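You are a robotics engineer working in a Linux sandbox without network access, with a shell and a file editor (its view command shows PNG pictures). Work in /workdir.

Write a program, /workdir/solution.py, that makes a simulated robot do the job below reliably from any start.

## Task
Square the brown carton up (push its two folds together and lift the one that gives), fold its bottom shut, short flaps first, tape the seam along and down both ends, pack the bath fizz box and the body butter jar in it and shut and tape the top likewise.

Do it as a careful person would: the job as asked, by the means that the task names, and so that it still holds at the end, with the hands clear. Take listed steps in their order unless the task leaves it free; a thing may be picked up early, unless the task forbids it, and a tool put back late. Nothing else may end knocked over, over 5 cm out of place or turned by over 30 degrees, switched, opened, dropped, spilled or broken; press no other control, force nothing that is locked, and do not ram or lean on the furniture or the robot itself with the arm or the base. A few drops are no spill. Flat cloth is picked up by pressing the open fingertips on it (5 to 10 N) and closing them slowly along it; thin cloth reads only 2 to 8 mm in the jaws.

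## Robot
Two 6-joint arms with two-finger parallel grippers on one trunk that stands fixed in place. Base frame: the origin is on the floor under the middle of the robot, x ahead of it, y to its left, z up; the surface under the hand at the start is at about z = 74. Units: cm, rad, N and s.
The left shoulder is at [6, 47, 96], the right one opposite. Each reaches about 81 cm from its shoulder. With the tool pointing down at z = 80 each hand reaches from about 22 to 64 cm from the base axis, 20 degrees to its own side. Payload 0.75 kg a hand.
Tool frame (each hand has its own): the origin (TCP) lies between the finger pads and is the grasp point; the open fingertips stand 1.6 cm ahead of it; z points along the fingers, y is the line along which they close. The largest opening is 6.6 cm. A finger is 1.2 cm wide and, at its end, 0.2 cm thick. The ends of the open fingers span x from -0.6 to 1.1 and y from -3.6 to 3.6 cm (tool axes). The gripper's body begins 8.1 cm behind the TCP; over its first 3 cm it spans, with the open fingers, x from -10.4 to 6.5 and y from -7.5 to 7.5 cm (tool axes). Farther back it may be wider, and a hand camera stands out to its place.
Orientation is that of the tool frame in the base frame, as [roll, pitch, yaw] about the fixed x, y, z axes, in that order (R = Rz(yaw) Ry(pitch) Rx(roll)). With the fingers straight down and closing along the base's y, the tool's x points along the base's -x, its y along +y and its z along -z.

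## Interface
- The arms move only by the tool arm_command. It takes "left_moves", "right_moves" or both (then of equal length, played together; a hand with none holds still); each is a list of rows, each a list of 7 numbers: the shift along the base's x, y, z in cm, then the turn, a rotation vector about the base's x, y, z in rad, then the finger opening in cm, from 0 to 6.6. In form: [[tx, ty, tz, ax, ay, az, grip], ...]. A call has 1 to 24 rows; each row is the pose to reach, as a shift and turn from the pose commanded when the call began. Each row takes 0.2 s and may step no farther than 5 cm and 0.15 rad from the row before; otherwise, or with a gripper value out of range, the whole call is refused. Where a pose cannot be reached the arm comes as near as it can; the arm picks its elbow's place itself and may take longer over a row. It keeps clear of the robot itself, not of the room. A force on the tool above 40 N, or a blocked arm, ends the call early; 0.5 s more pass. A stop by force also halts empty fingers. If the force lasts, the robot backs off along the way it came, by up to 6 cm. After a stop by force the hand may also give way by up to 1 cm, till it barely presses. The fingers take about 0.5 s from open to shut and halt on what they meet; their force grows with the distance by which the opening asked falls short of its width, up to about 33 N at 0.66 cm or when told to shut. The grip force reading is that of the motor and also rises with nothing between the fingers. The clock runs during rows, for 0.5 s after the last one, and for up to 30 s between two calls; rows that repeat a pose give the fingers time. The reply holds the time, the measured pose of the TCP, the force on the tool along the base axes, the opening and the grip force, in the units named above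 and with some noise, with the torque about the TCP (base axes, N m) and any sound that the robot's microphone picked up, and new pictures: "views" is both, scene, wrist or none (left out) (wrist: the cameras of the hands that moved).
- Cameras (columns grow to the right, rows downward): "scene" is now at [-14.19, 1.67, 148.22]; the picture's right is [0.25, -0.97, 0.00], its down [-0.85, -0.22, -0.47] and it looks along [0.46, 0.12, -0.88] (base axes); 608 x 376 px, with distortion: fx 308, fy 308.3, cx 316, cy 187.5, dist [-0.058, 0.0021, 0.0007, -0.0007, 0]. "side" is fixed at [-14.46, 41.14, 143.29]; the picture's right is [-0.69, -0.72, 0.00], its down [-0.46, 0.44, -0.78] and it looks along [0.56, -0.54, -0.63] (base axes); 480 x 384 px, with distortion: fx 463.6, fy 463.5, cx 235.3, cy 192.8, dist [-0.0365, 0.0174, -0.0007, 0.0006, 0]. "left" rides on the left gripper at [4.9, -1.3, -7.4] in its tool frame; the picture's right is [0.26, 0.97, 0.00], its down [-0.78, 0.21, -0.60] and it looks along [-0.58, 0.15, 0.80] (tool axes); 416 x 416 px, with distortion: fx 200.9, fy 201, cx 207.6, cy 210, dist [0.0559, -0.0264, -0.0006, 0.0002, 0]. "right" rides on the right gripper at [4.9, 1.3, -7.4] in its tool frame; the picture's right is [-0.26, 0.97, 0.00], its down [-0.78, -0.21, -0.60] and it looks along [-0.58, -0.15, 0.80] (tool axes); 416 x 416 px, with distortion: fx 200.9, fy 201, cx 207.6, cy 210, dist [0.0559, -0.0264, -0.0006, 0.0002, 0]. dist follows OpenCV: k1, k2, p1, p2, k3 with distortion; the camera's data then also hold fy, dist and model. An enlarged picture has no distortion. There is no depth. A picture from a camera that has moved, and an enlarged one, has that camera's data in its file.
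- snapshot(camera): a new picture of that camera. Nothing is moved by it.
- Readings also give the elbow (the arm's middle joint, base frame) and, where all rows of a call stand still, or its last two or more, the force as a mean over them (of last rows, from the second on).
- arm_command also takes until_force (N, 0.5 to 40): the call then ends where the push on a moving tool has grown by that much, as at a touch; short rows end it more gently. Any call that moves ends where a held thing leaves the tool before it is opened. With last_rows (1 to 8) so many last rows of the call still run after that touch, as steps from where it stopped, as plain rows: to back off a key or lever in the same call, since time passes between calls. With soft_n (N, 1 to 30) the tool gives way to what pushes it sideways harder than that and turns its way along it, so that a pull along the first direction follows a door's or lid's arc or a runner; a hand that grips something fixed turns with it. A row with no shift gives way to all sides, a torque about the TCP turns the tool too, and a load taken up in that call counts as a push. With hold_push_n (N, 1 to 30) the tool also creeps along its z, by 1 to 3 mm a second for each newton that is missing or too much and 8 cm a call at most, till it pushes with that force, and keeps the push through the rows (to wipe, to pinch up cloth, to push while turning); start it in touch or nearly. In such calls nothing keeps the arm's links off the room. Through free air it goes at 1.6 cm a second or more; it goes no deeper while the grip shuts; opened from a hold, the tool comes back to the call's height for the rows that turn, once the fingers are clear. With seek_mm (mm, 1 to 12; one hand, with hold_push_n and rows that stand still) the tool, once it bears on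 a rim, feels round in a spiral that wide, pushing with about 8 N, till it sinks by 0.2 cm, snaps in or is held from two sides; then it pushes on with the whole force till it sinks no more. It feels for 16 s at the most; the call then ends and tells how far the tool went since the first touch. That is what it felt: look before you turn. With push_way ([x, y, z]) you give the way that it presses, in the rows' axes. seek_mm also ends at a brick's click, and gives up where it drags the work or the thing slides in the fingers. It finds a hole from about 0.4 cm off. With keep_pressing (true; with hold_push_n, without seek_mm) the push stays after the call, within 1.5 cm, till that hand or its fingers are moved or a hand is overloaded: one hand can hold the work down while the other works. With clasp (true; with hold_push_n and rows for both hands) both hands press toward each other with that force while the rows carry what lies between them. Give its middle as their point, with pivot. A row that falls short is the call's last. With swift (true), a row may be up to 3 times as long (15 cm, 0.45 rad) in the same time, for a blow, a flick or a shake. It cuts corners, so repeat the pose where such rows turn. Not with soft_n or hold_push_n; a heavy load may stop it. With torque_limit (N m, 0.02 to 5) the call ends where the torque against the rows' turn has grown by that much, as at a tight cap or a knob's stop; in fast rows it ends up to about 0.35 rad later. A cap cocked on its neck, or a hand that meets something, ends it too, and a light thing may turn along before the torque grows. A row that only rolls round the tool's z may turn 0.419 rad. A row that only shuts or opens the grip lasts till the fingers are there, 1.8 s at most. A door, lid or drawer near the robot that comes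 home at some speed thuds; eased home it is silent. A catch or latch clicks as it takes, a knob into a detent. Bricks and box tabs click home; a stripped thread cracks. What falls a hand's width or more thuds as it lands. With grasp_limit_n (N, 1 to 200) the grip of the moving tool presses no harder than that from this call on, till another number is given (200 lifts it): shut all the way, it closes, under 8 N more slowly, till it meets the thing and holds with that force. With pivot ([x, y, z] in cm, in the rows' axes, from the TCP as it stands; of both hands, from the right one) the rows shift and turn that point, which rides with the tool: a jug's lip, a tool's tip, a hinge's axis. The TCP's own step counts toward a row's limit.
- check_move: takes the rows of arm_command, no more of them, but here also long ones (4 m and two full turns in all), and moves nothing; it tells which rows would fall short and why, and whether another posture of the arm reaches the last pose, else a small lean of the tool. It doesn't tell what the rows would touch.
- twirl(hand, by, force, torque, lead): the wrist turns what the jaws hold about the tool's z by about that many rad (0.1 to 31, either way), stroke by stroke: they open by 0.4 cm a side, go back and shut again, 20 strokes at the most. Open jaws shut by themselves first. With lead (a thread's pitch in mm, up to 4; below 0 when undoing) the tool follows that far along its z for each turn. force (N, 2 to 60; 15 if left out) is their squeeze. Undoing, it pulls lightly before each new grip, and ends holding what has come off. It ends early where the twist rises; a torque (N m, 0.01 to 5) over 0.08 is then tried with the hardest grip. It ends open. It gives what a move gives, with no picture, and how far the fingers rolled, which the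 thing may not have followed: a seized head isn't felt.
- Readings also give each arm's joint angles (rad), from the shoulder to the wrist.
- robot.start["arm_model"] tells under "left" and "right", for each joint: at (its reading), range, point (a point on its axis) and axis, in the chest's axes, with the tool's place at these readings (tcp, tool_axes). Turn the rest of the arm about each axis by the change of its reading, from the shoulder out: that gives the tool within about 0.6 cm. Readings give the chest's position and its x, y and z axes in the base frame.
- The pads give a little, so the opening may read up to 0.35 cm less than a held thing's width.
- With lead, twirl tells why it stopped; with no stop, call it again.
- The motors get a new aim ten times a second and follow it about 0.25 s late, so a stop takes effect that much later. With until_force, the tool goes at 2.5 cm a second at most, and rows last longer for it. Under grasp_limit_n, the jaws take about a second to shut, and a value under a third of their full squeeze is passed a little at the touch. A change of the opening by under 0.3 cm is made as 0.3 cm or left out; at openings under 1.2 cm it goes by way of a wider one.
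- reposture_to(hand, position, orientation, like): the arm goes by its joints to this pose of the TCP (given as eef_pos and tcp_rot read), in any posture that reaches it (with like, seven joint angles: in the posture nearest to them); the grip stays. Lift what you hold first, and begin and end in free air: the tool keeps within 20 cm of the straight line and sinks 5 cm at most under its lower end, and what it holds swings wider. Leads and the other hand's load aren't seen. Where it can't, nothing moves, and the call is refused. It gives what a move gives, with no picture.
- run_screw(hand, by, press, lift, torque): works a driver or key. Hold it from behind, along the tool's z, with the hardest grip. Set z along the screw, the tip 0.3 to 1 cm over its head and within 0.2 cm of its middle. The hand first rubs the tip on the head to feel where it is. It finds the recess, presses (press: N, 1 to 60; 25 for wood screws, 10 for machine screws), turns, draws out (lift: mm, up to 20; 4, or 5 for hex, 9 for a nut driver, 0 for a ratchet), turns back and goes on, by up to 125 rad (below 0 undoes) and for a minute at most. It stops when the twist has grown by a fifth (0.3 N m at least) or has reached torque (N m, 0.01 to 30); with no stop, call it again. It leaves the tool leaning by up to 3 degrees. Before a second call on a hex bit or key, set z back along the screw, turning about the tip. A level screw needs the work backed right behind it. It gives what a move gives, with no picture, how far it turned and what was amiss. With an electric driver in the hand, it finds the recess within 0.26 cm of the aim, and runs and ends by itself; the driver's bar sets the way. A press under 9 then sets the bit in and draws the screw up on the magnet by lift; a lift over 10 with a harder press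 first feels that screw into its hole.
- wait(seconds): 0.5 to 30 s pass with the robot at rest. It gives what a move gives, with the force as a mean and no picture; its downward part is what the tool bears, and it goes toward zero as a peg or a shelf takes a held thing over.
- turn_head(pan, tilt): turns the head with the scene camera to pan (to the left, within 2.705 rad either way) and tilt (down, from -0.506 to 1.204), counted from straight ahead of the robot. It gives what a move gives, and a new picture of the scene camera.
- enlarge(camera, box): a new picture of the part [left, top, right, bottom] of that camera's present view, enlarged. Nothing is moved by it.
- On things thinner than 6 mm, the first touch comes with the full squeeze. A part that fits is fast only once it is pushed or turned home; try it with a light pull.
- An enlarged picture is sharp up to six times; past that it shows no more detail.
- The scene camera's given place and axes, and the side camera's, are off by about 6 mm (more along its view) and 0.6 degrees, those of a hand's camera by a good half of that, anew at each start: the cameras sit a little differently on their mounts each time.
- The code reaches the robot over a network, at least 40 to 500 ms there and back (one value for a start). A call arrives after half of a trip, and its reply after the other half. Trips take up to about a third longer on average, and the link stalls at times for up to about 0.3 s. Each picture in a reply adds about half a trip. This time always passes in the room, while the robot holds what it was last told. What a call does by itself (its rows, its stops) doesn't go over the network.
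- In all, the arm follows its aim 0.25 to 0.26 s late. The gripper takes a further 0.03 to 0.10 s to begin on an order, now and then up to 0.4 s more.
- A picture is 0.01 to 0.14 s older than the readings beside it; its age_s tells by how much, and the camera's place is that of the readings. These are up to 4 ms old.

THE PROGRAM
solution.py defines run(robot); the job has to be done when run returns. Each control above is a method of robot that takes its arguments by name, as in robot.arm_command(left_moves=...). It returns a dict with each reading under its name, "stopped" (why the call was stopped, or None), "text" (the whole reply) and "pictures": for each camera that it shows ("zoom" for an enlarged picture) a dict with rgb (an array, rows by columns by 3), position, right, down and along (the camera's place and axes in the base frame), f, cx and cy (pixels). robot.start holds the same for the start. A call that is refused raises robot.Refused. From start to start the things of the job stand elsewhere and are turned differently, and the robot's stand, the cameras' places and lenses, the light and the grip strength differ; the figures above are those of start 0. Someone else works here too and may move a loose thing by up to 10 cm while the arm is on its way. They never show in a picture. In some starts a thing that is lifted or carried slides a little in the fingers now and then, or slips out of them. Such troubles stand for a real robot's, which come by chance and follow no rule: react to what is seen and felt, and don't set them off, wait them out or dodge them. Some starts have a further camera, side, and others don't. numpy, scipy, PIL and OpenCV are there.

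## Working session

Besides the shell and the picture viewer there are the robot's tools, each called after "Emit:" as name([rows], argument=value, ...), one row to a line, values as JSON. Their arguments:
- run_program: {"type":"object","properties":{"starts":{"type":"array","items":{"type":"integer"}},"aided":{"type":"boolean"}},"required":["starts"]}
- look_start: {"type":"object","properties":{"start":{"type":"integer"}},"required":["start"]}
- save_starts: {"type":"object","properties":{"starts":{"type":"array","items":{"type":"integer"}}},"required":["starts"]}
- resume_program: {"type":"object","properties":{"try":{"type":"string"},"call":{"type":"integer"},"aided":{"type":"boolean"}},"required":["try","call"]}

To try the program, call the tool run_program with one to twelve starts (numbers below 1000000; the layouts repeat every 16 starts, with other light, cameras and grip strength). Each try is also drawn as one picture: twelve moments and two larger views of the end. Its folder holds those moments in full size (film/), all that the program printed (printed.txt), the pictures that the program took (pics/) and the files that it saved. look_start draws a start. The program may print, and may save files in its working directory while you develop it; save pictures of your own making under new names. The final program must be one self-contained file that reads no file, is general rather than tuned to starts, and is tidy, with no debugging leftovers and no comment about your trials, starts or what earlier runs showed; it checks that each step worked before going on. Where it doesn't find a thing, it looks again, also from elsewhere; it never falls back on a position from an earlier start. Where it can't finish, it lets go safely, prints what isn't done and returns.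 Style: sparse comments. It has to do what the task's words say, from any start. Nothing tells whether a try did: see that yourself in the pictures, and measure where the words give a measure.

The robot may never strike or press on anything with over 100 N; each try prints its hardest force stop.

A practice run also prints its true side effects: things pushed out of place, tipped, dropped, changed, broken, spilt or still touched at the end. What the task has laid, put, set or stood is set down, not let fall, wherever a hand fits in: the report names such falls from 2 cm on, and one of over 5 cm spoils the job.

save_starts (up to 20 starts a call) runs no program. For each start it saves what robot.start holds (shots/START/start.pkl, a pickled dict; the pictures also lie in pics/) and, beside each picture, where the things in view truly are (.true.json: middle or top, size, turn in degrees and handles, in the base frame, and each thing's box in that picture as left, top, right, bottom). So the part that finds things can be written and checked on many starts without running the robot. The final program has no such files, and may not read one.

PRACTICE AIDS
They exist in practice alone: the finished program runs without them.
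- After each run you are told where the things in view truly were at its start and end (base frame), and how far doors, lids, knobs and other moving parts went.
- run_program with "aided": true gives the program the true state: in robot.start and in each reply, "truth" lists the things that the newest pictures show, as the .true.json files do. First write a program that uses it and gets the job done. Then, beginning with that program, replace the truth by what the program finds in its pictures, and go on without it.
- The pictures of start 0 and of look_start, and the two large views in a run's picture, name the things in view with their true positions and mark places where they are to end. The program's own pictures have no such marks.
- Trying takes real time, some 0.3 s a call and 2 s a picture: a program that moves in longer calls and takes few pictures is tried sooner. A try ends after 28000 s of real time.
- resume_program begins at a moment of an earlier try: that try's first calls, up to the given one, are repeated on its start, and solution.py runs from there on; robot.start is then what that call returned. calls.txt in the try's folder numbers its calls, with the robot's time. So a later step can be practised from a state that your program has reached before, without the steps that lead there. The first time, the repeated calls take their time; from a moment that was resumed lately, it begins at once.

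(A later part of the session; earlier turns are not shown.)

```bash
cd /workdir && cat dev/things.py && cat dev/stub.py && cat dev/hooks.py && cat dev/vision.py && cat dev/off.py && cat res.py
```

```text
TABLE = 74.0
SIDE = {'left': 1, 'right': -1}
LYING, BOTTOM_UP, TOP_UP = 0, 90, 270
ROLLER, GRIP = vec(23.5, -3.4, 0), vec(5, 0, 0.2)


def wrap(deg, period=360):
    return (deg + period / 2) % period - period / 2


def bearing(v):
    return np.degrees(np.arctan2(v[1], v[0]))


@dataclass
class Flat:
    """The flat carton; yaw points from the short panel on top to the long one."""
    mid: np.ndarray
    yaw: float


@dataclass
class Carton:
    """The opened carton. Flaps are the upper left, right, far and near one; 90 is shut."""
    mid: np.ndarray
    yaw: float
    roll: float
    skew: float = 0.0
    flaps: tuple = (0, 0, 0, 0)

    @property
    def U(self):
        return heading(self.yaw)

    @property
    def V(self):
        return heading(self.yaw + 90)

    def at(self, u, v, h):
        """A point along, across and above the middle of the rim."""
        return self.mid + u * self.U + v * self.V + (h + (15.8 if self.roll == BOTTOM_UP else 8.4)) * Z


@dataclass
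class Good:
    """A thing to pack: the middle of its top, the heading of its length, and its height."""
    top: np.ndarray
    yaw: float
    height: float

import os
JIT=(lambda v:(vec(v[0],v[1],0),v[2]))([float(x) for x in os.environ.get('JIT','0,0,0').split(',')])


class Eyes:
    def __init__(self,rig): self.rig=rig
    def view(self,P,half,kind,**more):
        g=self.rig; c=g.cams['scene']; H,W=c['rgb'].shape[:2]
        u,v=project(c,P); hw=half*c['f']/((P-c['position'])@c['along'])
        box=[int(max(0,u-hw)),int(max(0,v-hw)),int(min(W,u+hw)),int(min(H,v+hw))]
        z=g.take(g.robot.enlarge(camera='scene',box=box))['pictures']['zoom']; record(g,kind,z,**more); return truth(g)
    def head(self,pan,tilt):
        g=self.rig; g.take(g.robot.turn_head(pan=pan,tilt=tilt)); record(g,'scene',g.cams['scene'],pan=pan,tilt=tilt)
    def calibrate(self):
        for pan,tilt in((0.7,1.2),(-0.7,1.2),(0,1.2),(0,0.85)): self.head(pan,tilt)
        self.start=truth(self.rig); self.moved=None
    def flat(self):
        g=self.rig; g.take(g.robot.snapshot(camera='scene')); record(g,'scene',g.cams['scene'])
        if MOCK:
            t=self.start['brown carton']; f=Flat(vec(*t['centre'][:2],TABLE)+7.5*heading(t['yaw']),t['yaw'])
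            if self.moved: f=Flat(*self.moved)
            return f
        t=carton_truth(truth(g)); t=carton_truth(self.view(t.c,25,'flat'))
        return Flat(vec(*t.c[:2],TABLE),bearing(t.R[:,0]))
    def carton(self,guess):
        T=self.view(guess.mid+(11 if guess.roll!=TOP_UP else 8)*Z,21,'carton',guess=guess)
        if MOCK: return (replace(guess,skew=0,mid=guess.mid+JIT[0]*(guess.roll!=getattr(self,'was',None)),yaw=guess.yaw+JIT[1]*(guess.roll!=getattr(self,'was',None))),setattr(self,'was',guess.roll))[0]
        c=true_carton(T)
        if c.roll==LYING and c.skew>60: return None
        return c
    def gun(self,guess=None):
        g=self.rig
        if guess is None:
            if not MOCK: g.take(g.robot.snapshot(camera='scene')); record(g,'scene',g.cams['scene'])
            t=truth(g).get('red tape gun') or self.start['red tape gun']; guess=vec(*t['handles'][0]),turn(Z,t['yaw'])@turn(X,t['tilt'])
        T=self.view(guess[0]+guess[1]@vec(9,1.5,0),19,'gun',guess=guess)
        return guess if MOCK else gun_truth(T,guess[1]) or guess
    def good(self,name):
        n={'box':'bath fizz box','jar':'body butter jar'}[name]; t=self.start[n]
        t=self.view(vec(*t['centre']),13,name).get(n,t)
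        return Good(vec(*t['centre'][:2],t['foot_top_z'][1]),t['yaw'],t['size'][2])
    def close_up(self,name,good):
        g=self.rig; g.take(g.robot.snapshot(camera='left')); record(g,'wrist_'+name,g.cams['left'],guess=good); return self.good(name)

import json, pickle, os, sys, re, traceback
np.set_printoptions(precision=2, suppress=True, linewidth=160)
MOCK='mock' in os.getcwd()
def log(*a):
    with open('log.txt','a') as f: print(*a, file=f)
def truth(g): return {t['name']:t for t in g.read.get('truth') or []}
def fmt(v,d=1): return ','.join(f'{x:.{d}f}' for x in v)
WALLS=('front','right','back','left')
def parts_model(c,R,th,fl):
    d=vec(np.cos(th),0,np.sin(th)); n=vec(-np.sin(th),0,np.cos(th)); out={}
    for w,mid,inw,h in(('front',-7.525*d,Z,4.3),('back',7.525*d,-Z,4.3),('right',10.5*X,n,3.9),('left',-10.5*X,-n,3.9)):
        m=mid-0.175*inw
        out['brown carton'+('' if w=='front' else f' {w} wall'),'centre']=m
        for e,s in(('top',1),('bottom',-1)):
            f=np.radians(fl.get((w,e),0)); p=m+s*h*Y
            out[f'brown carton {w} {e} flap','pivot']=p; out[f'brown carton {w} {e} flap','centre']=p+3.8*(s*Y*np.cos(f)+inw*np.sin(f))
    return {k:c+R@v for k,v in out.items()}
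class CT: pass
def carton_truth(T):
    fl={(w,e):T[f'brown carton {w} {e} flap']['now'] for w in WALLS for e in('top','bottom') if f'brown carton {w} {e} flap' in T}
    ths=[T[f'brown carton {w} wall']['now'] if w!='back' else 180-T['brown carton back wall']['now'] for w in WALLS[1:] if f'brown carton {w} wall' in T]
    best=None
    for th in ([np.mean(ths)] if ths else range(0,136,1)):
        M=parts_model(np.zeros(3),np.eye(3),np.radians(th),fl); K=[k for k in M if k[0] in T and k[1] in T[k[0]]]
        if len(K)<3: return None
        A=np.array([M[k] for k in K]); B=np.array([T[k[0]][k[1]] for k in K]); a,b=A.mean(0),B.mean(0)
        r,e=Rot.align_vectors(B-b,A-a)
        if best is None or e<best[0]: best=(e,th,r.as_matrix(),b-r.as_matrix()@a)
    t=CT(); t.err,t.th,t.R,t.c=best; t.fl=fl; return t
def true_carton(T):
    t=carton_truth(T)
    if t is None: return None
    top=t.R[:,1]; mid=vec(t.c[0],t.c[1],TABLE)
    if abs(top[2])<0.7: return Carton(mid,bearing(top),LYING,90-t.th)
    U=t.R[:,0]*np.sign(t.R[0,0]); V=np.cross(Z,U); e='top' if top[2]>0 else 'bottom'
    short=t.R@vec(np.cos(np.radians(t.th)),0,np.sin(np.radians(t.th))); s=np.sign(short@V)
    order=(('back','front') if s>0 else ('front','back'))+(('right','left') if t.R[0,0]>0 else ('left','right'))
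    return Carton(mid,bearing(U),TOP_UP if top[2]>0 else BOTTOM_UP,wrap(bearing(short*s)-bearing(V)),tuple(t.fl.get((w,e),np.nan) for w in order))
def gun_truth(T,R0):
    from scipy.optimize import least_squares
    t=T.get('red tape gun')
    if not t: return None
    c,o=vec(*t['centre']),vec(*t['handles'][0])
    def res(w):
        R=expm(w)@R0; dy=(np.arctan2(R[1,0],R[0,0])-np.radians(t['yaw'])+np.pi)%(2*np.pi)-np.pi
        return np.r_[(R@vec(9.34,1.70,0)-(c-o))/0.05, dy*np.hypot(*R[:2,0])/0.006, (np.arccos(np.clip(R[2,2],-1,1))-np.radians(t['tilt']))/0.006, w/0.2]
    R=expm(least_squares(res,np.zeros(3)).x)@R0
    return (o+c-R@vec(9.34,1.70,0))/2, R
JOB=[None]
def caller():
    f=sys._getframe(2); names=[]
    while f:
        if f.f_code.co_name not in('move','path','both','fly','go','shift','run','swing','<lambda>','park','logged','look','gauge','view','carry','place','rolls','on_wall','on_top') and f.f_locals.get('self') is not None and not names:
            if isinstance(f.f_locals['self'],Job): return f'{f.f_code.co_name}:{f.f_lineno-getattr(Job,f.f_code.co_name,f).__code__.co_firstlineno if hasattr(Job,f.f_code.co_name) else 0}'
        f=f.f_back
    return '?'
def cstate(g,tag='',hands=HANDS):
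    T=truth(g); t=carton_truth(T); out=f"{tag} t={g.read['clock']:.0f} "; job=JOB[0]; c=None
    if t:
        c=true_carton(T); out+=f"c={fmt(t.c)} y{c.yaw:.0f} th={t.th:.0f} "
        tilt=np.degrees(np.arcsin(np.clip(t.R[2,1],-1,1)))
        if c.roll==LYING: out+=f"e1z={t.R[2,0]:.2f} "
        else: out+='F['+' '.join('-' if np.isnan(f) else f'{f:.0f}' for f in c.flaps)+'] '
        if 1.5<abs(tilt)<88.5: out+=f'pitch={tilt:.0f} '
    for h in hands:
        p=g.tip(h)
        if c and c.roll!=LYING: p=(p-c.at(0,0,0))@np.column_stack([c.U,c.V,Z])
        out+=f"| {h[0]} {fmt(p)} e={fmt(g.lag(h))} F={fmt(g.force(h),0)} "
        if g.arm[h].grip==0 and g.opening(h)>0.15: out+=f'o={g.opening(h):.1f}/{g.read[h+"_gripper_force"]:.0f} '
    if job and g.arm['right'].load and g.opening('right')>1 and g.arm['right'].grip==0:
        m=gun_truth(T,g.rot('right')@job.held[1])
        if m and c:
            F=np.column_stack([c.U,c.V,Z]); est=g.pos('right')+g.rot('right')@(job.held[0]+job.held[1]@ROLLER); r=m[0]+m[1]@ROLLER
            out+=f"| roller {fmt((r-c.at(0,0,0))@F)} d={fmt((r-est)@F)} lean={np.degrees(np.arctan2(m[1][:,0]@c.U,-m[1][2,0])):.0f} T={vec(*g.read['right_ft_torque'])@c.V:.2f} f={fmt(g.force('right')@F,0)} "
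    if 'pack' in tag:
        for n in('bath fizz box','body butter jar'):
            if n in T and c: out+=f"| {n[-3:]} {fmt((vec(*T[n]['centre'])-c.at(0,0,0))@np.column_stack([c.U,c.V,Z]))} t{T[n]['tilt']} "
    log(out+(' STOP '+g.read['stopped'][11:90] if g.read['stopped'] else '')+''.join(' SHORT '+str(v)[:110] for k,v in g.read.items() if 'out of reach' in k)+''.join(f' {k}={v}' for k,v in g.read.items() if k=='heard'))
    with open('truth.jsonl','a') as fo: fo.write(json.dumps({'tag':tag,'t':g.read['clock'],'truth':g.read.get('truth'),'aim':{h:[g.arm[h].p.tolist(),g.arm[h].R.tolist()] for h in HANDS},'sent':{h:[v.tolist() for v in g.arm[h].sent] for h in HANDS},'r':{k:v for k,v in g.read.items() if k not in('pictures','truth','arm_model','text')}})+'\n')
_move=Rig.move
def logged(self,paths,*a,**k):
    ok=_move(self,paths,*a,**k); cstate(self,caller(),tuple(paths)); return ok
Rig.move=logged
def plain(o):
    if isinstance(o,(Carton,Flat,Good)): return ('@'+type(o).__name__,dict(o.__dict__))
    return o
def unplain(o):
    if isinstance(o,tuple) and len(o)==2 and isinstance(o[0],str) and o[0][:1]=='@': return globals()[o[0][1:]](**o[1])
    return o
def record(g,kind,cam,**more):
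    n=len([f for f in os.listdir('.') if f.startswith('look_')])
    cv2.imwrite(f'img_{n:03d}.png',cam['rgb'][...,::-1])
    pickle.dump({'kind':kind,'tag':caller(),'cam':{k:v for k,v in cam.items() if k!='rgb'},'truth':truth(g),'read':{k:v for k,v in g.read.items() if k not in('pictures','truth','arm_model','text')},**{k:plain(v) for k,v in more.items()}},open(f'look_{n:03d}.pkl','wb'))
def save_ck(job,name):
    g=job.rig; g.take(g.robot.wait(seconds=0.5))
    pickle.dump({'arm':{h:dict(g.arm[h].__dict__) for h in HANDS},'cams':g.cams,'read':g.read,'job':{k:plain(v) for k,v in job.__dict__.items() if k not in('rig','eyes')},'eyes':{k:plain(v) for k,v in job.eyes.__dict__.items() if k!='rig'}},open(f'ck_{name}.pkl','wb'))
    log(f"CK {name} {g.read['clock']}")
def load_ck(robot,path):
    d=pickle.load(open(path,'rb')); g=Rig.__new__(Rig); g.robot=robot; g.read=robot.start if 'left_eef_pos' in robot.start and not MOCK else d['read']; g.cams=d['cams']; g.arm={}; g.heard=''
    for h in HANDS:
        g.arm[h]=Arm.__new__(Arm); g.arm[h].__dict__.update(d['arm'][h])
        if isinstance(g.arm[h].load,np.ndarray): g.arm[h].load=None
        if MOCK: robot.q[h]=g.arm[h].q; robot.cmd[h]=g.arm[h].sent
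    job=Job.__new__(Job); job.rig=g; job.eyes=Eyes(g); job.__dict__.update({k:unplain(v) for k,v in d['job'].items()}); job.eyes.__dict__.update({k:unplain(v) for k,v in d['eyes'].items()})
    return job
def run(robot):
    job=load_ck(robot,CK) if CK else Job(robot); JOB[0]=job
    if CK and STEPS[STAGE]=='fold' and job.rig.arm['right'].q[4]<0: job.rig.swing({'right':ASIDE},1,**FAST)
    if CK and len(getattr(job,'gun_place',()))!=2: t=job.eyes.start.get('red tape gun') or truth(job.rig)['red tape gun']; job.gun_place=vec(*t['handles'][0]),turn(Z,t['yaw'])
    for i,name in enumerate(STEPS):
        if i<=STAGE or i>LAST: continue
        log(f'== {i} {name}')
        try: getattr(job,name)()
        except Exception as e:
            log('FAILED',traceback.format_exc()[-900:]); print('FAILED in',name,repr(e)[:150])
            if MOCK: raise
            return
        save_ck(job,str(i))
if MOCK:
    _drag=Job.drag
    def drag(self,flat,goal,angle):
        _drag(self,flat,goal,angle); self.eyes.moved=(goal,flat.yaw+angle)
    Job.drag=drag
    Job.squeeze=lambda self,hands,across,first,last,pinch:(self.both(hands((first+last)/2)),(first+last)/2)[1]
    _lift=Job.lift_fold; Job.lift_fold=lambda self,*a:(_lift(self,*a),self.both({h:tip_at(a[0].mid+SIDE[h]*17.2*Y+(0.3 if h=="left" else 7)*Z,inward(h,0,20),0) for h in HANDS}),True)[2]


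PLATE = vec(-23.7, 17, 58, 83.3)


def backproject(cam, pixel, z):
    """Where the ray through a pixel meets a level plane."""
    xy = (np.asarray(pixel, float) - (cam['cx'], cam['cy'])) / cam['f']
    xy = xy / (1 + cam.get('dist', [0])[0] * np.sum(xy ** 2, -1, keepdims=True))
    ray = cam['along'] + xy[..., :1] * cam['right'] + xy[..., 1:] * cam['down']
    return cam['position'] + ray * (z - cam['position'][2]) / np.minimum(ray[..., 2:], -0.01)


def remounted(cam, error, head):
    """The camera as it truly sits, given its mount's error in the axes of the head's picture."""
    C = np.column_stack([head['right'], head['down'], head['along']])
    R = expm(C @ error[3:] / 100)
    return {**cam, 'position': cam['position'] + C @ error[:3], **{k: R @ cam[k] for k in ('right', 'down', 'along')}}


def plate_edges(plate):
    """Points on the free edges of the plate that the arms stand on, with the outward direction."""
    rear, front, side, top = plate
    points = [((front, y, top), X) for y in np.linspace(-34, 34, 50)]
    points += [((rear, s * y, top), -X) for y in np.linspace(10, 55, 25) for s in (1, -1)]
    points += [((x, s * side, top), s * Y) for x in np.linspace(-21, -2, 25) for s in (1, -1)]
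    return np.array(points, float).transpose(1, 0, 2)


def edge_marks(cam, seen_from, reach):
    """Where the plate's colour ends, searched across each expected edge."""
    points, out = plate_edges(PLATE)
    pixels = project(seen_from, points)
    along = project(seen_from, points + np.cross(Z, out)) - pixels
    normals = along[:, ::-1] * (-1, 1) / np.linalg.norm(along, axis=1, keepdims=True)
    normals *= np.sign(np.sum(normals * (project(seen_from, points + out) - pixels), 1, keepdims=True))
    steps = np.arange(-reach - 2, reach + 2.1, 0.25)
    grid = (pixels[:, None] + steps[:, None] * normals[:, None]).astype(np.float32)
    strips = cv2.remap(cv2.GaussianBlur(cam['rgb'].astype(np.float32), (0, 0), 0.8), grid, None, cv2.INTER_LINEAR)
    change = np.linalg.norm(strips - strips[:, :8].mean(1, keepdims=True), axis=2)
    slope = np.maximum(change[:, 6:] - change[:, :-6], 0) * (change[:, :-6] < 0.3 * change.max(1, keepdims=True))
    peak = slope ** 4
    marks = pixels + normals * (peak @ steps[3:-3] / (peak.sum(1) + 1e-9))[:, None]
    inside = np.all((grid > 2) & (grid < vec(*cam['rgb'].shape[1::-1]) - 3), axis=(1, 2))
    return marks, normals, inside & (slope.max(1) > 8) & ((points - cam['position']) @ cam['along'] > 20)


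def mount_error(pictures):
    error, points = np.zeros(6), plate_edges(PLATE)[0]
    for reach in (12, 4):
        found = [edge_marks(cam, remounted(cam, error, cam), reach) for cam in pictures]

        def misses(e):
            return np.concatenate([np.sum((project(remounted(cam, e, cam), points) - marks) * normals, 1)[good]
                                   for cam, (marks, normals, good) in zip(pictures, found)] + [e / 5])

        error = least_squares(misses, error, loss='soft_l1', f_scale=0.3).x
    return error, np.median(np.abs(misses(error)))
"""offline helpers"""
import sys,pickle,glob,os,time,warnings,numpy as np
warnings.simplefilter('ignore'); os.chdir('/workdir'); sys.path.insert(0,'/workdir')
exec(''.join(open(f'/workdir/dev/{n}.py').read() for n in('core','things','vision')))
h=open('/workdir/dev/hooks.py').read(); exec(h[h.index("WALLS=("):h.index("JOB=[None]")]); exec(h[h.index("def unplain"):h.index("def record")])
np.set_printoptions(precision=2,suppress=True,linewidth=200)
def looks(run):
    for f in sorted(glob.glob(f'{run}/look_*.pkl')):
        d=pickle.load(open(f,'rb')); d['file']=f.replace('look_','img_').replace('.pkl','.png'); d['cam']['rgb']=cv2.imread(d['file'])[...,::-1].copy()
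        for k in('position','right','down','along'): d['cam'][k]=np.array(d['cam'][k],float)
        if 'guess' in d: d['guess']=unplain(d['guess'])
        yield d
RUNS=[r for r in sorted(glob.glob('runs/*')) if os.path.exists(r+'/look_003.pkl') and 'pan' in pickle.load(open(r+'/look_000.pkl','rb'))]
RUNS=list({r.split('_')[1]:r for r in RUNS}.values())
#!/usr/bin/env python3
"""res.py FILES LAST [RUN STAGE] : builds solution.py, prints the call number to resume from"""
import sys,re,os,glob
src=''.join(open(f'/workdir/dev/{n}.py').read() for n in sys.argv[1].split(','))+f'\nLAST={sys.argv[2]}\n'
if len(sys.argv)>3:
    run=sys.argv[3]; d=f'/workdir/runs/{run}'
    t=float(re.search(rf'CK {sys.argv[4]} (\S+)',open(d+'/log.txt').read()).group(1))
    L=[l.split() for l in open(d+'/calls.txt') if l[0].isdigit()]
    k=min((l for l in L if 'wait' in l),key=lambda l:abs(float(l[1])-t)); print('resume',run,'call',k)
    src+=f"\nCK={d+'/ck_'+sys.argv[4]+'.pkl'!r}\nSTAGE={sys.argv[4]}\n"
else: src+="\nCK=None\nSTAGE=-1\n"
open('/workdir/solution.py','w').write(src)
```

```bash
cd /workdir && cat dev/job.py
```

```text
PARK = {('left', 1): (vec(28, 20, 107), DOWN, 6.6),
        ('right', 1): (vec(28, -29, 107), turn(X, 15) @ DOWN, 6.6),
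        ('right', -1): (vec(28, -29, 107), frame(turn(X, 20) @ -Z, x=X), 6.6)}
ASIDE = (vec(30, -50, 106), *PARK['right', -1][1:])
SWING = vec(39, -44, 109)
FAST = dict(speed=20, spin=0.65)


def tip_at(p, R, grip=None):
    return p - TIP * R[:, 2], R, grip


def raised(pose, by):
    return pose[0] + by * Z, *pose[1:]


def inward(h, yaw, tilt):
    """A hand that leans away from the middle, with its small camera outside."""
    return turn(Z, yaw) @ frame(turn(X, -SIDE[h] * tilt) @ -Z, x=SIDE[h] * Y)


def leaning(way, tilt):
    return frame(way * np.sin(np.radians(tilt)) - Z * np.cos(np.radians(tilt)), x=-way)


def swept(angle, r, off):
    """Inward and upward place of a point r along a flap and `off` outside it."""
    a = np.radians(angle)
    return r * np.sin(a) - off * np.cos(a), r * np.cos(a) + off * np.sin(a)


def on_long_flap(c, h, angle, tilt, r=5.6, off=0.4, u=0.0):
    side = SIDE[h]
    inside, up = swept(angle, r, off)
    return tip_at(c.at(u, side * (7.7 - inside), 0.4 + up), frame(turn(c.U, -side * tilt) @ -Z, x=-side * c.V), 0)


def astride(c, angle, tilt, opening, r=5.7, ahead=0.0):
    """The right fingers about the right flap; the outer one is `ahead` of its face."""
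    inside, up = swept(angle, r, 0.18 - ahead)
    R = frame(turn(c.U, tilt) @ -Z, x=-c.U)
    return tip_at(c.at(7.3, inside - 7.7, 0.4 + up) + R[:, 1] * opening / 2, R, opening)


def on_end(c, h, u, v, up, opening=6.6, lean=26):
    """Fingers spread along the carton, with the one nearer to the robot at u, v, up."""
    side = SIDE[h]
    M = turn(c.U, -13 if h == 'left' else 24) @ turn(c.V, -side * lean)
    return tip_at(c.at(u, v, up) + M @ c.U * opening / 2, frame(M @ -Z, x=M @ c.V * -side), opening)


def on_far_flap(c, angle):
    """In the end the second finger stands behind the far wall, where it keeps the carton from sliding."""
    inside, up = swept(angle, np.interp(angle, (30, 100), (5.9, 4.6)), 0.3)
    inside += np.interp(angle, (0, 15, 45, 75), (0, 0.8, 0.8, 0))
    return on_end(c, 'right', 10.68 - inside, -0.5, up, np.interp(angle, (15, 60), (1, 5.6)),
                  np.interp(angle, (0, 60), (12, 25)))


def on_near_flap(c, angle):
    inside, up = swept(angle, 5.9, 0.3)
    return on_end(c, 'left', inside - 10.68, np.interp(angle, (40, 90), (-0.3, 2.3)), up)


def on_last_flap(c, angle, r=None):
    """The open left hand ends with a fingertip on each long flap."""
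    inside, up = swept(angle, r or np.interp(angle, (-50, 30, 90), (6.2, 5.6, 4.3)), 0.3)
    M = turn(c.U, -np.interp(angle, (-60, 0, 75), (32, 20, 0))) @ turn(c.V, -np.interp(angle, (0, 80), (0, 30)))
    return tip_at(c.at(-6.5, 7.7 - inside, 0.4 + up) - 3.3 * M @ c.V, frame(M @ -Z, x=M @ -c.U), 6.6)


class Job:
    def __init__(self, robot):
        self.rig = Rig(robot)
        self.eyes = Eyes(self.rig)
        self.carton = None
        self.span = None
        self.held = None

    def both(self, *steps, **options):
        rig = self.rig
        rig.move({h: [step[h] for step in steps] for h in steps[0]}, **options)
        stopped = rig.read['stopped']
        for h in HANDS:
            if rig.arm[h].load and rig.read[h + '_gripper_force'] < 4:
                self.pause(1.5)
            if rig.arm[h].load and rig.opening(h) < 1:
                rig.arm[h].load = None
                raise Dropped(f'the {h} hand has lost what it held')
        if stopped:
            raise Stopped(stopped)

    def path(self, h, *poses, **options):
        self.both(*[{h: pose} for pose in poses], **options)

    def fly(self, poses):
        """Through free air; an arm that ends far off has lost its commanded pose."""
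        for _ in range(2):
            self.both(poses, free=True, **FAST)
            lost = [h for h in poses if np.linalg.norm(self.rig.lag(h)) > 1.2]
            if not lost:
                return
            for h in lost:
                self.rig.repose(h)

    def pause(self, seconds):
        self.rig.take(self.rig.robot.wait(seconds=seconds))

    def park(self, *hands):
        self.fly({h: PARK[h, np.sign(self.rig.arm[h].q[4])] for h in hands or HANDS})

    def pinch(self, across):
        """How far the two hands are held apart against their aims."""
        return (self.rig.lag('left') - self.rig.lag('right')) @ across

    def squeeze(self, hands, across, first, last, force):
        """Brings the hands together step by step; the gap at which they press, or None."""
        for gap in np.arange(first, last, -0.2):
            self.both(hands(gap), speed=2)
            pinch = self.pinch(across)
            if pinch > force / 10 or pinch > 0.3 and (self.rig.force('left') - self.rig.force('right')) @ across > 2 * force:
                return gap

    def touch_down(self, hands):
        """The heights, as they are read, at which the fingertips meet the table."""
        rig, height, floor = self.rig, dict.fromkeys(HANDS, 1.5), {}
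        while len(floor) < 2:
            before = {h: rig.tip(h)[2] for h in HANDS if h not in floor}
            for h in before:
                height[h] -= 0.2
            self.both(hands(height), speed=2)
            for h, z in before.items():
                pressing = rig.lag(h)[2] > 0.2 or rig.force(h)[2] > 12
                if pressing and z - rig.tip(h)[2] < 0.07 or rig.force(h)[2] > 18 or height[h] < -1.5:
                    floor[h] = rig.tip(h)[2] - TABLE
        return floor

    def look(self, flaps=None):
        guess = replace(self.carton, flaps=flaps) if flaps else self.carton
        self.carton = self.eyes.carton(guess)
        return self.carton

    def survey(self):
        for h in HANDS:
            self.rig.repose(h)
        self.rig.swing({'right': ASIDE}, -1, **FAST)
        self.park('left')
        self.eyes.calibrate()
        box, jar = self.eyes.good('box'), self.eyes.good('jar')
        p, R = self.gun_place = self.eyes.gun()
        goods = min(jar.top[1] - 2.9, box.top[1] - np.abs(heading(box.yaw))[:2] @ (2.4, 6.3))
        self.span = (p + R @ vec(12.9, 2.6, 0))[1] + 5.4, goods

    def drag(self, flat, goal, angle):
        """Slides and turns the flat carton under two fingertips."""
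        across = heading(90 - angle / 2)
        reach = 1 / np.max(np.abs(turn(Z, -flat.yaw) @ across)[:2] / (13, 8.5))

        def hands(k, z):
            mid, arm = flat.mid + (goal - flat.mid) * k, turn(Z, angle * k) @ across * reach
            return {h: tip_at(mid + s * arm + z * Z, inward(h, 0, 22), 0) for h, s in SIDE.items()}

        self.fly(hands(0, 12))
        self.both(hands(0, 2.5))
        press = dict(hold_push_n=4, push_way=[0, 0, -1])
        self.both(*[hands(0, 2.5)] * 10, **press)
        self.both(*[hands(k, 2.5) for k in np.linspace(0, 1, 7)[1:]], speed=7, **press)
        self.both(hands(1, 6), speed=6)
        for h in HANDS:
            self.rig.repose(h)
        self.both(hands(1, 14), speed=20)
        self.park()

    def arrange(self):
        """Brings the flat carton between the hands, with a fold toward each."""
        right, left = self.span
        low, high = right + 22.5, left - 30
        goal = vec(34, min(max(low, -10), high) if low < high else (low + high) / 2, TABLE)
        middle = vec(38.5, (left + right) / 2, TABLE)
        for _ in range(6):
            flat = self.eyes.flat()
            angle = wrap(-90 - flat.yaw)
            if abs(angle) < 7 and np.all(np.abs(flat.mid - goal)[:2] < (3, 1.5)):
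                return flat
            if abs(angle) > 35 and np.linalg.norm(flat.mid - middle) > 3:
                self.drag(flat, middle, 0)
            else:
                self.drag(flat, goal if abs(angle) < 110 else middle, np.clip(angle, -100, 100))
        raise Trouble('the flat carton does not slide into place')

    def lift_fold(self, flat, rise):
        """Pushes the folds together, level with their creases, and lifts the right one. True if it gave."""
        rig, yaw = self.rig, flat.yaw + 90
        V = heading(yaw + 90)

        def folds(y, height, up=0.0):
            return {h: tip_at(flat.mid + SIDE[h] * y * V + (height[h] + up * (h == 'right')) * Z, inward(h, yaw, 22), 0)
                    for h in HANDS}

        def apart():
            return np.linalg.norm(rig.tip('left') - rig.tip('right'))

        high, low = dict.fromkeys(HANDS, 12), dict.fromkeys(HANDS, 1.75)
        self.fly(folds(20.2, high))
        self.both(folds(20.2, low))
        rig.settle(*HANDS)
        floor = self.touch_down(lambda height: folds(20.2, height))
        self.both(folds(19.9, {h: z + 0.4 for h, z in floor.items()}, 0.3), folds(19.2, floor, rise), speed=2)
        pushed = y = self.squeeze(lambda y: folds(y, floor, rise), V, 18.6, 16.3, 20)
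        if pushed:
            flat_span, pinch = apart(), self.pinch(V)
            for up, share in ((1.5, 1), (3, 1), (4.3, 0.9), (5.4, 0.8), (6.4, 0.7), (7.2, 0.6)):
                y -= np.clip((pinch * share - self.pinch(V)) / 2, 0, 0.5) + up / 50
                self.both(folds(y, floor, rise + up), speed=2.5)
            if 0.55 < flat_span - apart() < 2.8:
                return True
            self.both(folds(pushed + 0.4, floor, rise + 0.5), speed=3)
        self.both(folds(20, low), folds(20, high), speed=8)
        self.park()
        return False

    def bend_square(self, flat):
        """Carries the two folds on till the carton is past square, and lays it on a short wall."""
        rig, yaw = self.rig, flat.yaw + 90
        U, V, goal = heading(yaw), heading(yaw + 90), vec(34.5, -7, TABLE)

        def folds(corner, rise, k=1.0, under=1.0, inside=0.1):
            slopes = rise, corner - rise
            tilts = np.interp(rise, (10, 65), (22, 40)), np.interp(rise, (25, 65, 76), (22, 38, 50))
            foot = (flat.mid - 3 * V) * (1 - k) + (goal + 7.5 * V) * k
            poses = {}
            for (h, side), wall, slope, tilt in zip(SIDE.items(), (21, 15), slopes, tilts):
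                fold = foot + turn(U, side * slope) @ V * side * wall + side * V * (corner / 400 - inside)
                R = inward(h, yaw, tilt)
                below = turn(U, -side * min(tilt, 90 - slope)) @ -Z * under
                poses[h] = tip_at(fold + below + 0.6 * R[:, 0], R, 0)
            return poses

        off = {h: rig.pos(h) - pose[0] for h, pose in folds(29, 0, 0, 0, 0).items()}

        def carry(*state):
            self.both({h: (p + off[h], R, 0) for h, (p, R, _) in folds(*state).items()}, speed=5)
            for h in HANDS:
                if rig.force(h)[2] > 15:
                    off[h] += 0.7 * rig.lag(h)[2] * Z

        for corner in (37, 46, 56, 68, 80, 92, 104, 114, 122, 127, 130, 133, 136, 139, 142):
            carry(corner, np.interp(corner, (29, 60, 135), (0, 20, 67)), np.interp(corner, (45, 114), (0, 1)),
                  np.interp(corner, (29, 56, 92, 122), (0, 0.5, 0.8, 1.6)), np.interp(corner, (35, 60), (0.4, 0.1)))
            if corner > 120 and self.pinch(V) > 0.6:
                break
        self.pause(20)
        for corner, rise in ((124, 69), (114, 72), (106, 76), (100, 80), (95, 84)):
            carry(corner, rise, 1, np.interp(corner, (95, 114), (0.8, 1.6)))
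        left, right = (rig.arm[h].p for h in HANDS)
        self.both({'left': (left + V, None, None), 'right': (right - 4 * V, None, None)}, speed=3)
        self.both({'left': (left + 9 * V + 8 * Z, None, None), 'right': (right - 9 * V + 22 * Z, None, None)}, speed=20)
        self.park()
        return Carton(goal, yaw, LYING, 5)

    def square_up(self):
        for rise in (0.4, 0.25, 0.55, 0.4, 0.1, 0.3):
            flat = self.arrange()
            if self.lift_fold(flat, rise):
                self.carton = self.eyes.carton(self.bend_square(flat))
                if self.carton:
                    return
        raise Trouble('the carton does not open')

    def roll_over(self, goal, grasp, thumb, lean, force):
        """Clasps the long walls and turns the carton to the goal; a shut hand serves as a pivot."""
        self.park()
        rig, start = self.rig, self.look()
        angle = goal.roll - start.roll
        outline = np.array([(u, 0, z) for u in (-11.9 if start.roll == LYING else -4.5, 11.9) for z in (-10.85, 10.85)])

        def hands(k, lift, gap, end=goal):
            A = turn(Z, start.yaw + (end.yaw - start.yaw) * k)
            Q = A @ turn(Y, start.roll + angle * k)
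            mid = start.mid + (end.mid - start.mid) * k + (lift - (outline @ Q[2]).min()) * Z + Q @ grasp
            poses = {}
            for h in HANDS:
                pivot = h == 'left' and angle > 90
                x = -Z if pivot else A @ turn(Y, thumb + angle * k) @ Z
                out, t = SIDE[h] * A @ Y, np.radians(np.interp(k, (0, 0.1, 0.85, 1), lean[h]))
                wall = out * (7.87 + gap + 0.6 * abs(np.sin(t))) - SIDE[h] * np.radians(end.skew) * 7.5 * A @ X
                poses[h] = tip_at(mid + wall, frame(x * np.sin(t) - out * np.cos(t), x=x), 0 if pivot else 6.6)
            return poses

        rig.swing(hands(0, 14, 7), -1, **FAST)
        self.both(hands(0, 0, 3.5))
        rig.settle(*HANDS)
        self.both(hands(0, 0, 1.2), speed=4)
        gap = self.squeeze(lambda gap: hands(0, 0, gap), start.V, 0.4, -3, force)
        if gap is None:
            raise Trouble('the carton is not between the hands')
        self.both(hands(0, 3, gap), speed=4)
        for ks in np.linspace(0, 1, angle // 10 + 1)[1:].reshape(-1, 3):
            self.both(*[hands(k, np.interp(k, (0.8, 1), (3, 1.3)), gap) for k in ks], speed=8)
        self.both(hands(1, 0.5, gap), speed=3)
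        self.carton = end = goal
        for _ in range(4):
            c = self.look()
            skew = c.skew * (start.roll == LYING)
            if abs(skew) < 1.2 and np.linalg.norm(c.mid - goal.mid) < 0.8 and abs(c.yaw - goal.yaw) < 3:
                break
            end = Carton(end.mid + np.clip(goal.mid - c.mid, -3, 3), end.yaw + np.clip(goal.yaw - c.yaw, -6, 6),
                         goal.roll, end.skew - skew)
            self.both(hands(1, 0.5, gap, end), speed=2.5)
        self.both(hands(1, 0.1, gap, end), hands(1, 0.1, 3, end), speed=3)
        self.both(hands(1, 16, 7, end), speed=20)
        rig.swing({h: PARK[h, 1] for h in HANDS}, 1, **FAST)
        self.look()

    def stand_up(self):
        self.roll_over(Carton(vec(32.5, -6, TABLE), -14, BOTTOM_UP), vec(-2, 0, 3.5), 90,
                       {'left': (0, 0, 0, 0), 'right': (0, 0, 0, 0)}, 14)

    def turn_over(self):
        goal = Carton(vec(37, np.clip(self.span[1] - 14, -6, -4), TABLE), -18, TOP_UP)
        self.roll_over(goal, vec(1, 0, 0), 17, {'left': (30, 25, 25, 48), 'right': (-12, -9, 15, 20)}, 19)

    def splay(self):
        """Bends the long flaps outward, so that they stay out of the way."""
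        c = self.look()

        def hands(angle, up=0.0):
            return {h: raised(on_long_flap(c, h, angle, 22, off=-0.6), up) for h in HANDS}

        self.fly(hands(20, 7))
        self.both(hands(20))
        self.rig.settle(*HANDS)
        self.both(*map(hands, range(0, -106, -15)), speed=7)
        self.both(hands(-80), hands(-50, 1), hands(-50, 9), speed=12)
        self.park()
        self.look((-50, -50, 0, 0))

    def fold(self):
        """Shuts the short flaps, then the long ones, and keeps them down with the left hand."""
        rig, c = self.rig, self.look()
        self.fly({'left': on_end(c, 'left', -13, 3, 13), 'right': on_end(c, 'right', 12.7, -4, 11, 1, 12)})
        self.both({'left': on_end(c, 'left', -13, -0.5, 0.3), 'right': on_end(c, 'right', 12.7, -0.5, 5.9, 1, 12)})
        rig.settle(*HANDS)
        self.path('left', on_end(c, 'left', -11, -0.5, 0), speed=4)
        self.path('right', *[on_far_flap(c, a) for a in (0, 15, 30, 45, 60, 75, 90, 100)], speed=5)
        self.path('left', on_end(c, 'left', -11.8, -0.5, 1), on_end(c, 'left', -11.8, -0.3, 5.9), speed=8)
        self.path('left', *[on_near_flap(c, a) for a in range(0, 91, 15)], speed=5)
        self.path('left', *[on_end(c, 'left', u, 2.3, up) for u, up in ((-3.6, -0.9), (-2.4, -2), (-1.3, -3.1))], speed=4)
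        self.path('right', on_end(c, 'right', 7, -1, 3, 5.6), on_end(c, 'right', 9, -8, 10, 5.6), speed=8)
        self.fly({'right': raised(astride(c, -50, 40, 4.5, 12, -2), 3)})
        c = self.look((-50, -50, 95, 103))
        start = c.flaps[1]
        self.path('right', astride(c, start, -start, 4.5, 10, -2))
        rig.settle('right')
        self.path('right', astride(c, start, -start, 4.5, ahead=-2), speed=6)
        self.path('right', astride(c, start, -start, 0, ahead=0.18), grasp_limit_n=4)
        self.pause(1)
        self.path('right', *[astride(c, a, np.interp(a, (-90, -10, 42), (90, 10, -8)), 0, ahead=0.18)
                             for a in np.linspace(start, 42, 9)], speed=6)
        self.path('right', astride(c, 45, 0, 3.5, 5.5), grasp_limit_n=200, speed=3)
        self.path('right', *[astride(c, a, tilt, 3.5, r) for a, tilt, r in
                             ((55, 12, 5.4), (65, 24, 5.3), (78, 35, 5.2), (90, 35, 5))], speed=5)
        self.path('right', astride(c, 90, 35, 3.5, 5, 0.8), speed=3)
        self.path('left', on_end(c, 'left', -2, 2.5, 0), on_end(c, 'left', -3, 4, 9), speed=8)
        self.fly({'left': raised(on_last_flap(c, -62, r=10), 6)})
        c = self.look((-50, 88, 90, 90))
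        self.path('left', on_last_flap(c, -75, r=9.5))
        self.path('left', *[on_last_flap(c, a) for a in range(-75, 91, 15)], speed=6)
        self.path('left', raised(on_last_flap(c, 90), -1), speed=3)
        self.path('right', astride(c, 90, 35, 3.5, 5, -3), astride(c, 90, 35, 3.5, 0, -12), speed=10)
        self.park('right')
        self.fly({'right': ASIDE})
        self.look((90, 90, 90, 90))

    def gauge(self):
        """Measures how the gun sits in the right hand."""
        p, R = self.rig.pos('right'), self.rig.rot('right')
        seen = self.eyes.gun((p + R @ self.held[0], R @ self.held[1]))
        self.held = R.T @ (seen[0] - p), R.T @ seen[1]

    def on_handle(self, gun, pitch, up=0.0, grip=0.0):
        """The right hand on the gun's handle, which is raised while the head rests on the table."""
        origin, G = gun
        head, q = vec(24, 0, -2.9), self.rig.arm['right'].ik(origin + G @ GRIP, G @ frame(-Z, x=X), 1, 0.3)
        roll = 0 if q is None else np.sign(q[5]) * np.interp(abs(q[5]), (2.6, 3), (0, 10))
        p = origin + G @ (head + turn(Y, pitch) @ (GRIP - head))
        return p + up * Z, G @ frame(turn(X, roll * np.interp(pitch, (0, 15), (1, 0.4))) @ -Z, x=X), grip

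    def swing_gun(self, roll):
        """Turns the hanging gun round, clear of everything, till the last joint is near this angle."""
        arm = self.rig.arm['right']
        q = arm.ik(SWING, DOWN)
        self.path('right', *[(*arm.fk(np.r_[q[:5], k]), 0) for k in np.linspace(arm.q[5], roll, 4)[1:]],
                  free=True, **FAST)

    def take_gun(self):
        """A light grip lets the gun tip till its handle bears on the hand; then it sits firmly."""
        rig, arm = self.rig, self.rig.arm['right']
        self.fly({'right': ASIDE})
        gun = self.eyes.gun()
        p, R, _ = above = self.on_handle(gun, 0, 16, 5.5)
        q = arm.ik(p, R, 1, 0.3)
        if q is None:
            raise Trouble('the tape gun is out of reach')
        self.fly({'right': (*arm.fk((arm.q + q) / 2), 5.5)})
        self.fly({'right': above})
        self.path('right', self.on_handle(gun, 0, 6, 5.5))
        rig.settle('right')
        self.path('right', self.on_handle(gun, 0, 0, 5.5), speed=6)
        self.path('right', self.on_handle(gun, 0), grasp_limit_n=14)
        self.pause(1)
        tipped = turn(X, 180) @ turn(Y, 50)
        self.held = -tipped @ (GRIP - (0.6, 0, 0.6)), tipped
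        self.path('right', *[self.on_handle(gun, pitch) for pitch in range(10, 51, 10)], speed=6)
        arm.load = 3.5, self.held[0] + tipped @ vec(10, 1.5, 0)
        self.path('right', self.on_handle(gun, 50, 3), speed=4)
        self.path('right', self.on_handle(gun, 50, 4), grasp_limit_n=200, speed=2)
        p, R, _ = self.on_handle(gun, 50, 10)
        self.path('right', (p, R, 0), (SWING, R, 0))
        self.gauge()

    def with_gun(self, step):
        for _ in range(4):
            try:
                if not self.rig.arm['right'].load:
                    self.take_gun()
                return step()
            except Dropped:
                self.rig.shift('right', 6 * Z)
        raise Trouble('the tape gun keeps slipping out')

    def return_gun(self):
        rig, gun = self.rig, self.gun_place
        above = self.on_handle(gun, 50, 12)
        self.swing_gun(rig.arm['right'].ik(*above[:2], 1, 0.3)[5])
        self.gauge()
        self.fly({'right': above})
        self.path('right', self.on_handle(gun, 50, 3))
        rig.settle('right')
        self.path('right', self.on_handle(gun, 50), speed=4)
        rig.arm['right'].load = None
        self.path('right', *[self.on_handle(gun, pitch) for pitch in range(40, -1, -10)], speed=6)
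        self.path('right', self.on_handle(gun, 0, -0.5), *[self.on_handle(gun, 0, -0.5, 5.5)] * 2)
        self.path('right', self.on_handle(gun, 0, 16, 5.5))
        self.fly({'right': ASIDE})

    def tape(self):
        """Runs the gun up the far end, along the seam and down the near end. True if the strip is whole."""
        rig, c = self.rig, self.look()

        def roller(u, up, lean, v=0.0):
            R = turn(Z, c.yaw) @ turn(Y, 90 - lean) @ turn(X, 90) @ self.held[1].T
            return c.at(u, v, up) - R @ (self.held[0] + self.held[1] @ ROLLER), R, 0

        def run(*points, speed=3):
            self.path('right', *[roller(*point) for point in points], speed=speed)

        def place(*point):
            rig.settle('right')
            self.gauge()
            run(point)
            rig.settle('right')

        def on_wall(side, u, heights, lean):
            """The torque at the wrist tells how hard the roller presses."""
            for up in heights:
                run((side * u, up, lean, 0.6 * side))
                missing = 0.95 + side * vec(*rig.read['right_ft_torque']) @ c.V
                if missing > 0 and (side < 0 or up > heights[0]):
                    u -= min(2.5 * missing, 0.8)
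                    run((side * u, up, lean, 0.6 * side))
                yield listen()

        def on_top(up, *points):
            for u, lean in points:
                run((u, up, lean), speed=4)
                up += np.clip(rig.lag('right')[2] - 1.8, -0.8, 0.8)
            return up

        def steady(u, up):
            return tip_at(c.at(u, 5.3, up), turn(c.U, -40) @ frame(turn(c.V, 5) @ -Z, x=-c.U), 0)

        def listen():
            heard, rig.heard = rig.heard, ''
            return heard

        clear = 95 - c.at(0, 0, 0)[2]
        self.swing_gun(-1.5)
        self.fly({'right': roller(12, clear, 3, -24)})
        self.gauge()
        run((14.5, 3, 3, -12), (14.5, -4.8, 3), speed=10)
        place(14, -5, 3, 0.3)
        whole = [*on_wall(1, 8.7, (-5, -2.8, 0.2), 0)]
        run((11, 0.9, 2), (11.5, 3.8, 6))
        self.gauge()
        run((9.9, 3.4, 3))
        up = on_top(0, (9.9, 2), (7, 1), (2, 0))
        whole.append(listen())
        rig.shift('left', 3 * Z, speed=6)
        self.path('left', tip_at(c.at(-6, 3, 4), frame(turn(c.V, -10) @ -Z, x=-c.U), 0), steady(-5, 4), steady(1, 3))
        self.path('left', steady(1, -1.2), speed=4)
        up = on_top(up, (-4, 2), (-10, 6))
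        run((-11.3, up + 0.3, 10), (-12.8, 1, 15), (-14, 1.5, 30))
        whole.append(listen())
        run((-14, 0.5, 42), speed=5)
        place(-13.3, -0.2, 42, -0.4)
        whole += on_wall(-1, 9.3, (-0.2, -2, -4.4), 42)
        run((-13.5, -4, 40), (-15, 4, 35), speed=6)
        self.path('left', steady(1, 3), raised(steady(1, 3), 6))
        self.park('left')
        run((-10, max(4, clear - 5), 25, -4), (4, clear, 0, -20), speed=14)
        self.gauge()
        self.look()
        print(whole)

    def seal(self):
        self.with_gun(self.tape)

    def put_gun_back(self):
        self.with_gun(self.return_gun)

    def pick(self, name, tilt, off):
        """Takes a thing by its top with the left hand, which leans back by `tilt`."""
        rig, arm = self.rig, self.rig.arm['left']
        for _ in range(5):
            good = self.eyes.good(name)
            away = unit((good.top - arm.shoulder) * (1, 1, 0))
            way = turn(Z, 60) @ away if name == 'jar' else heading(good.yaw) * np.sign(heading(good.yaw) @ away)
            behind = 2.5 * way * (name == 'jar')
            p = good.top - 0.6 * Z + off * way
            self.fly({'left': (p + 16 * Z, leaning(way, tilt), 6.6)})
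            self.path('left', (p + 4 * Z - behind, None, None))
            rig.settle('left')
            near = self.eyes.close_up(name, good)
            if near:
                p += (near.top - good.top) * (1, 1, 0)
                self.path('left', (p + 3.5 * Z - behind, None, None), speed=4)
                rig.settle('left')
                self.path('left', (p - behind, None, None), (p, None, None), speed=4)
                self.path('left', (None, None, 0), grasp_limit_n=12)
                self.pause(0.5)
                if rig.opening('left') > 4:
                    arm.load = 1.5, np.zeros(3)
                    self.path('left', (vec(*p[:2], 97), None, None), speed=10)
                    return good
                self.path('left', (None, None, 6.6), grasp_limit_n=200)
            self.path('left', (p + 16 * Z, None, None))
            self.park('left')
        raise Trouble(f'the {name} cannot be picked up')

    def pack(self, name, tilt, off, u, v, slide):
        rig = self.rig
        good = self.pick(name, tilt, off)
        c = self.look()

        def inside(du, dv, up):
            return c.at(u + off + du, v + dv, up - 8.3 + good.height), leaning(c.U, tilt), None

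        self.path('left', inside(0, 4 - v, 18))
        rig.settle('left')
        c = self.look()
        self.path('left', inside(0, 0, 6), speed=8)
        self.path('left', inside(0, 0, 0.3), inside(slide, 0, 0), speed=4)
        rig.arm['left'].load = None
        self.path('left', (None, None, min(6.6, rig.opening('left') + 1.2)), grasp_limit_n=200)
        self.path('left', inside(0, 0, 6), speed=6)
        self.path('left', inside(-1, 4 - v, 16))
        self.park('left')
        self.look()

    def pack_box(self):
        self.pack('box', 18, 1.8, -2.4, -2.3, -0.8)

    def pack_jar(self):
        self.pack('jar', 30, 0, 6.3, 2, 0.3)


STEPS = ['survey', 'square_up', 'stand_up', 'splay', 'fold', 'take_gun', 'seal', 'put_gun_back', 'turn_over',
         'splay', 'pack_box', 'pack_jar', 'fold', 'take_gun', 'seal', 'put_gun_back']
```

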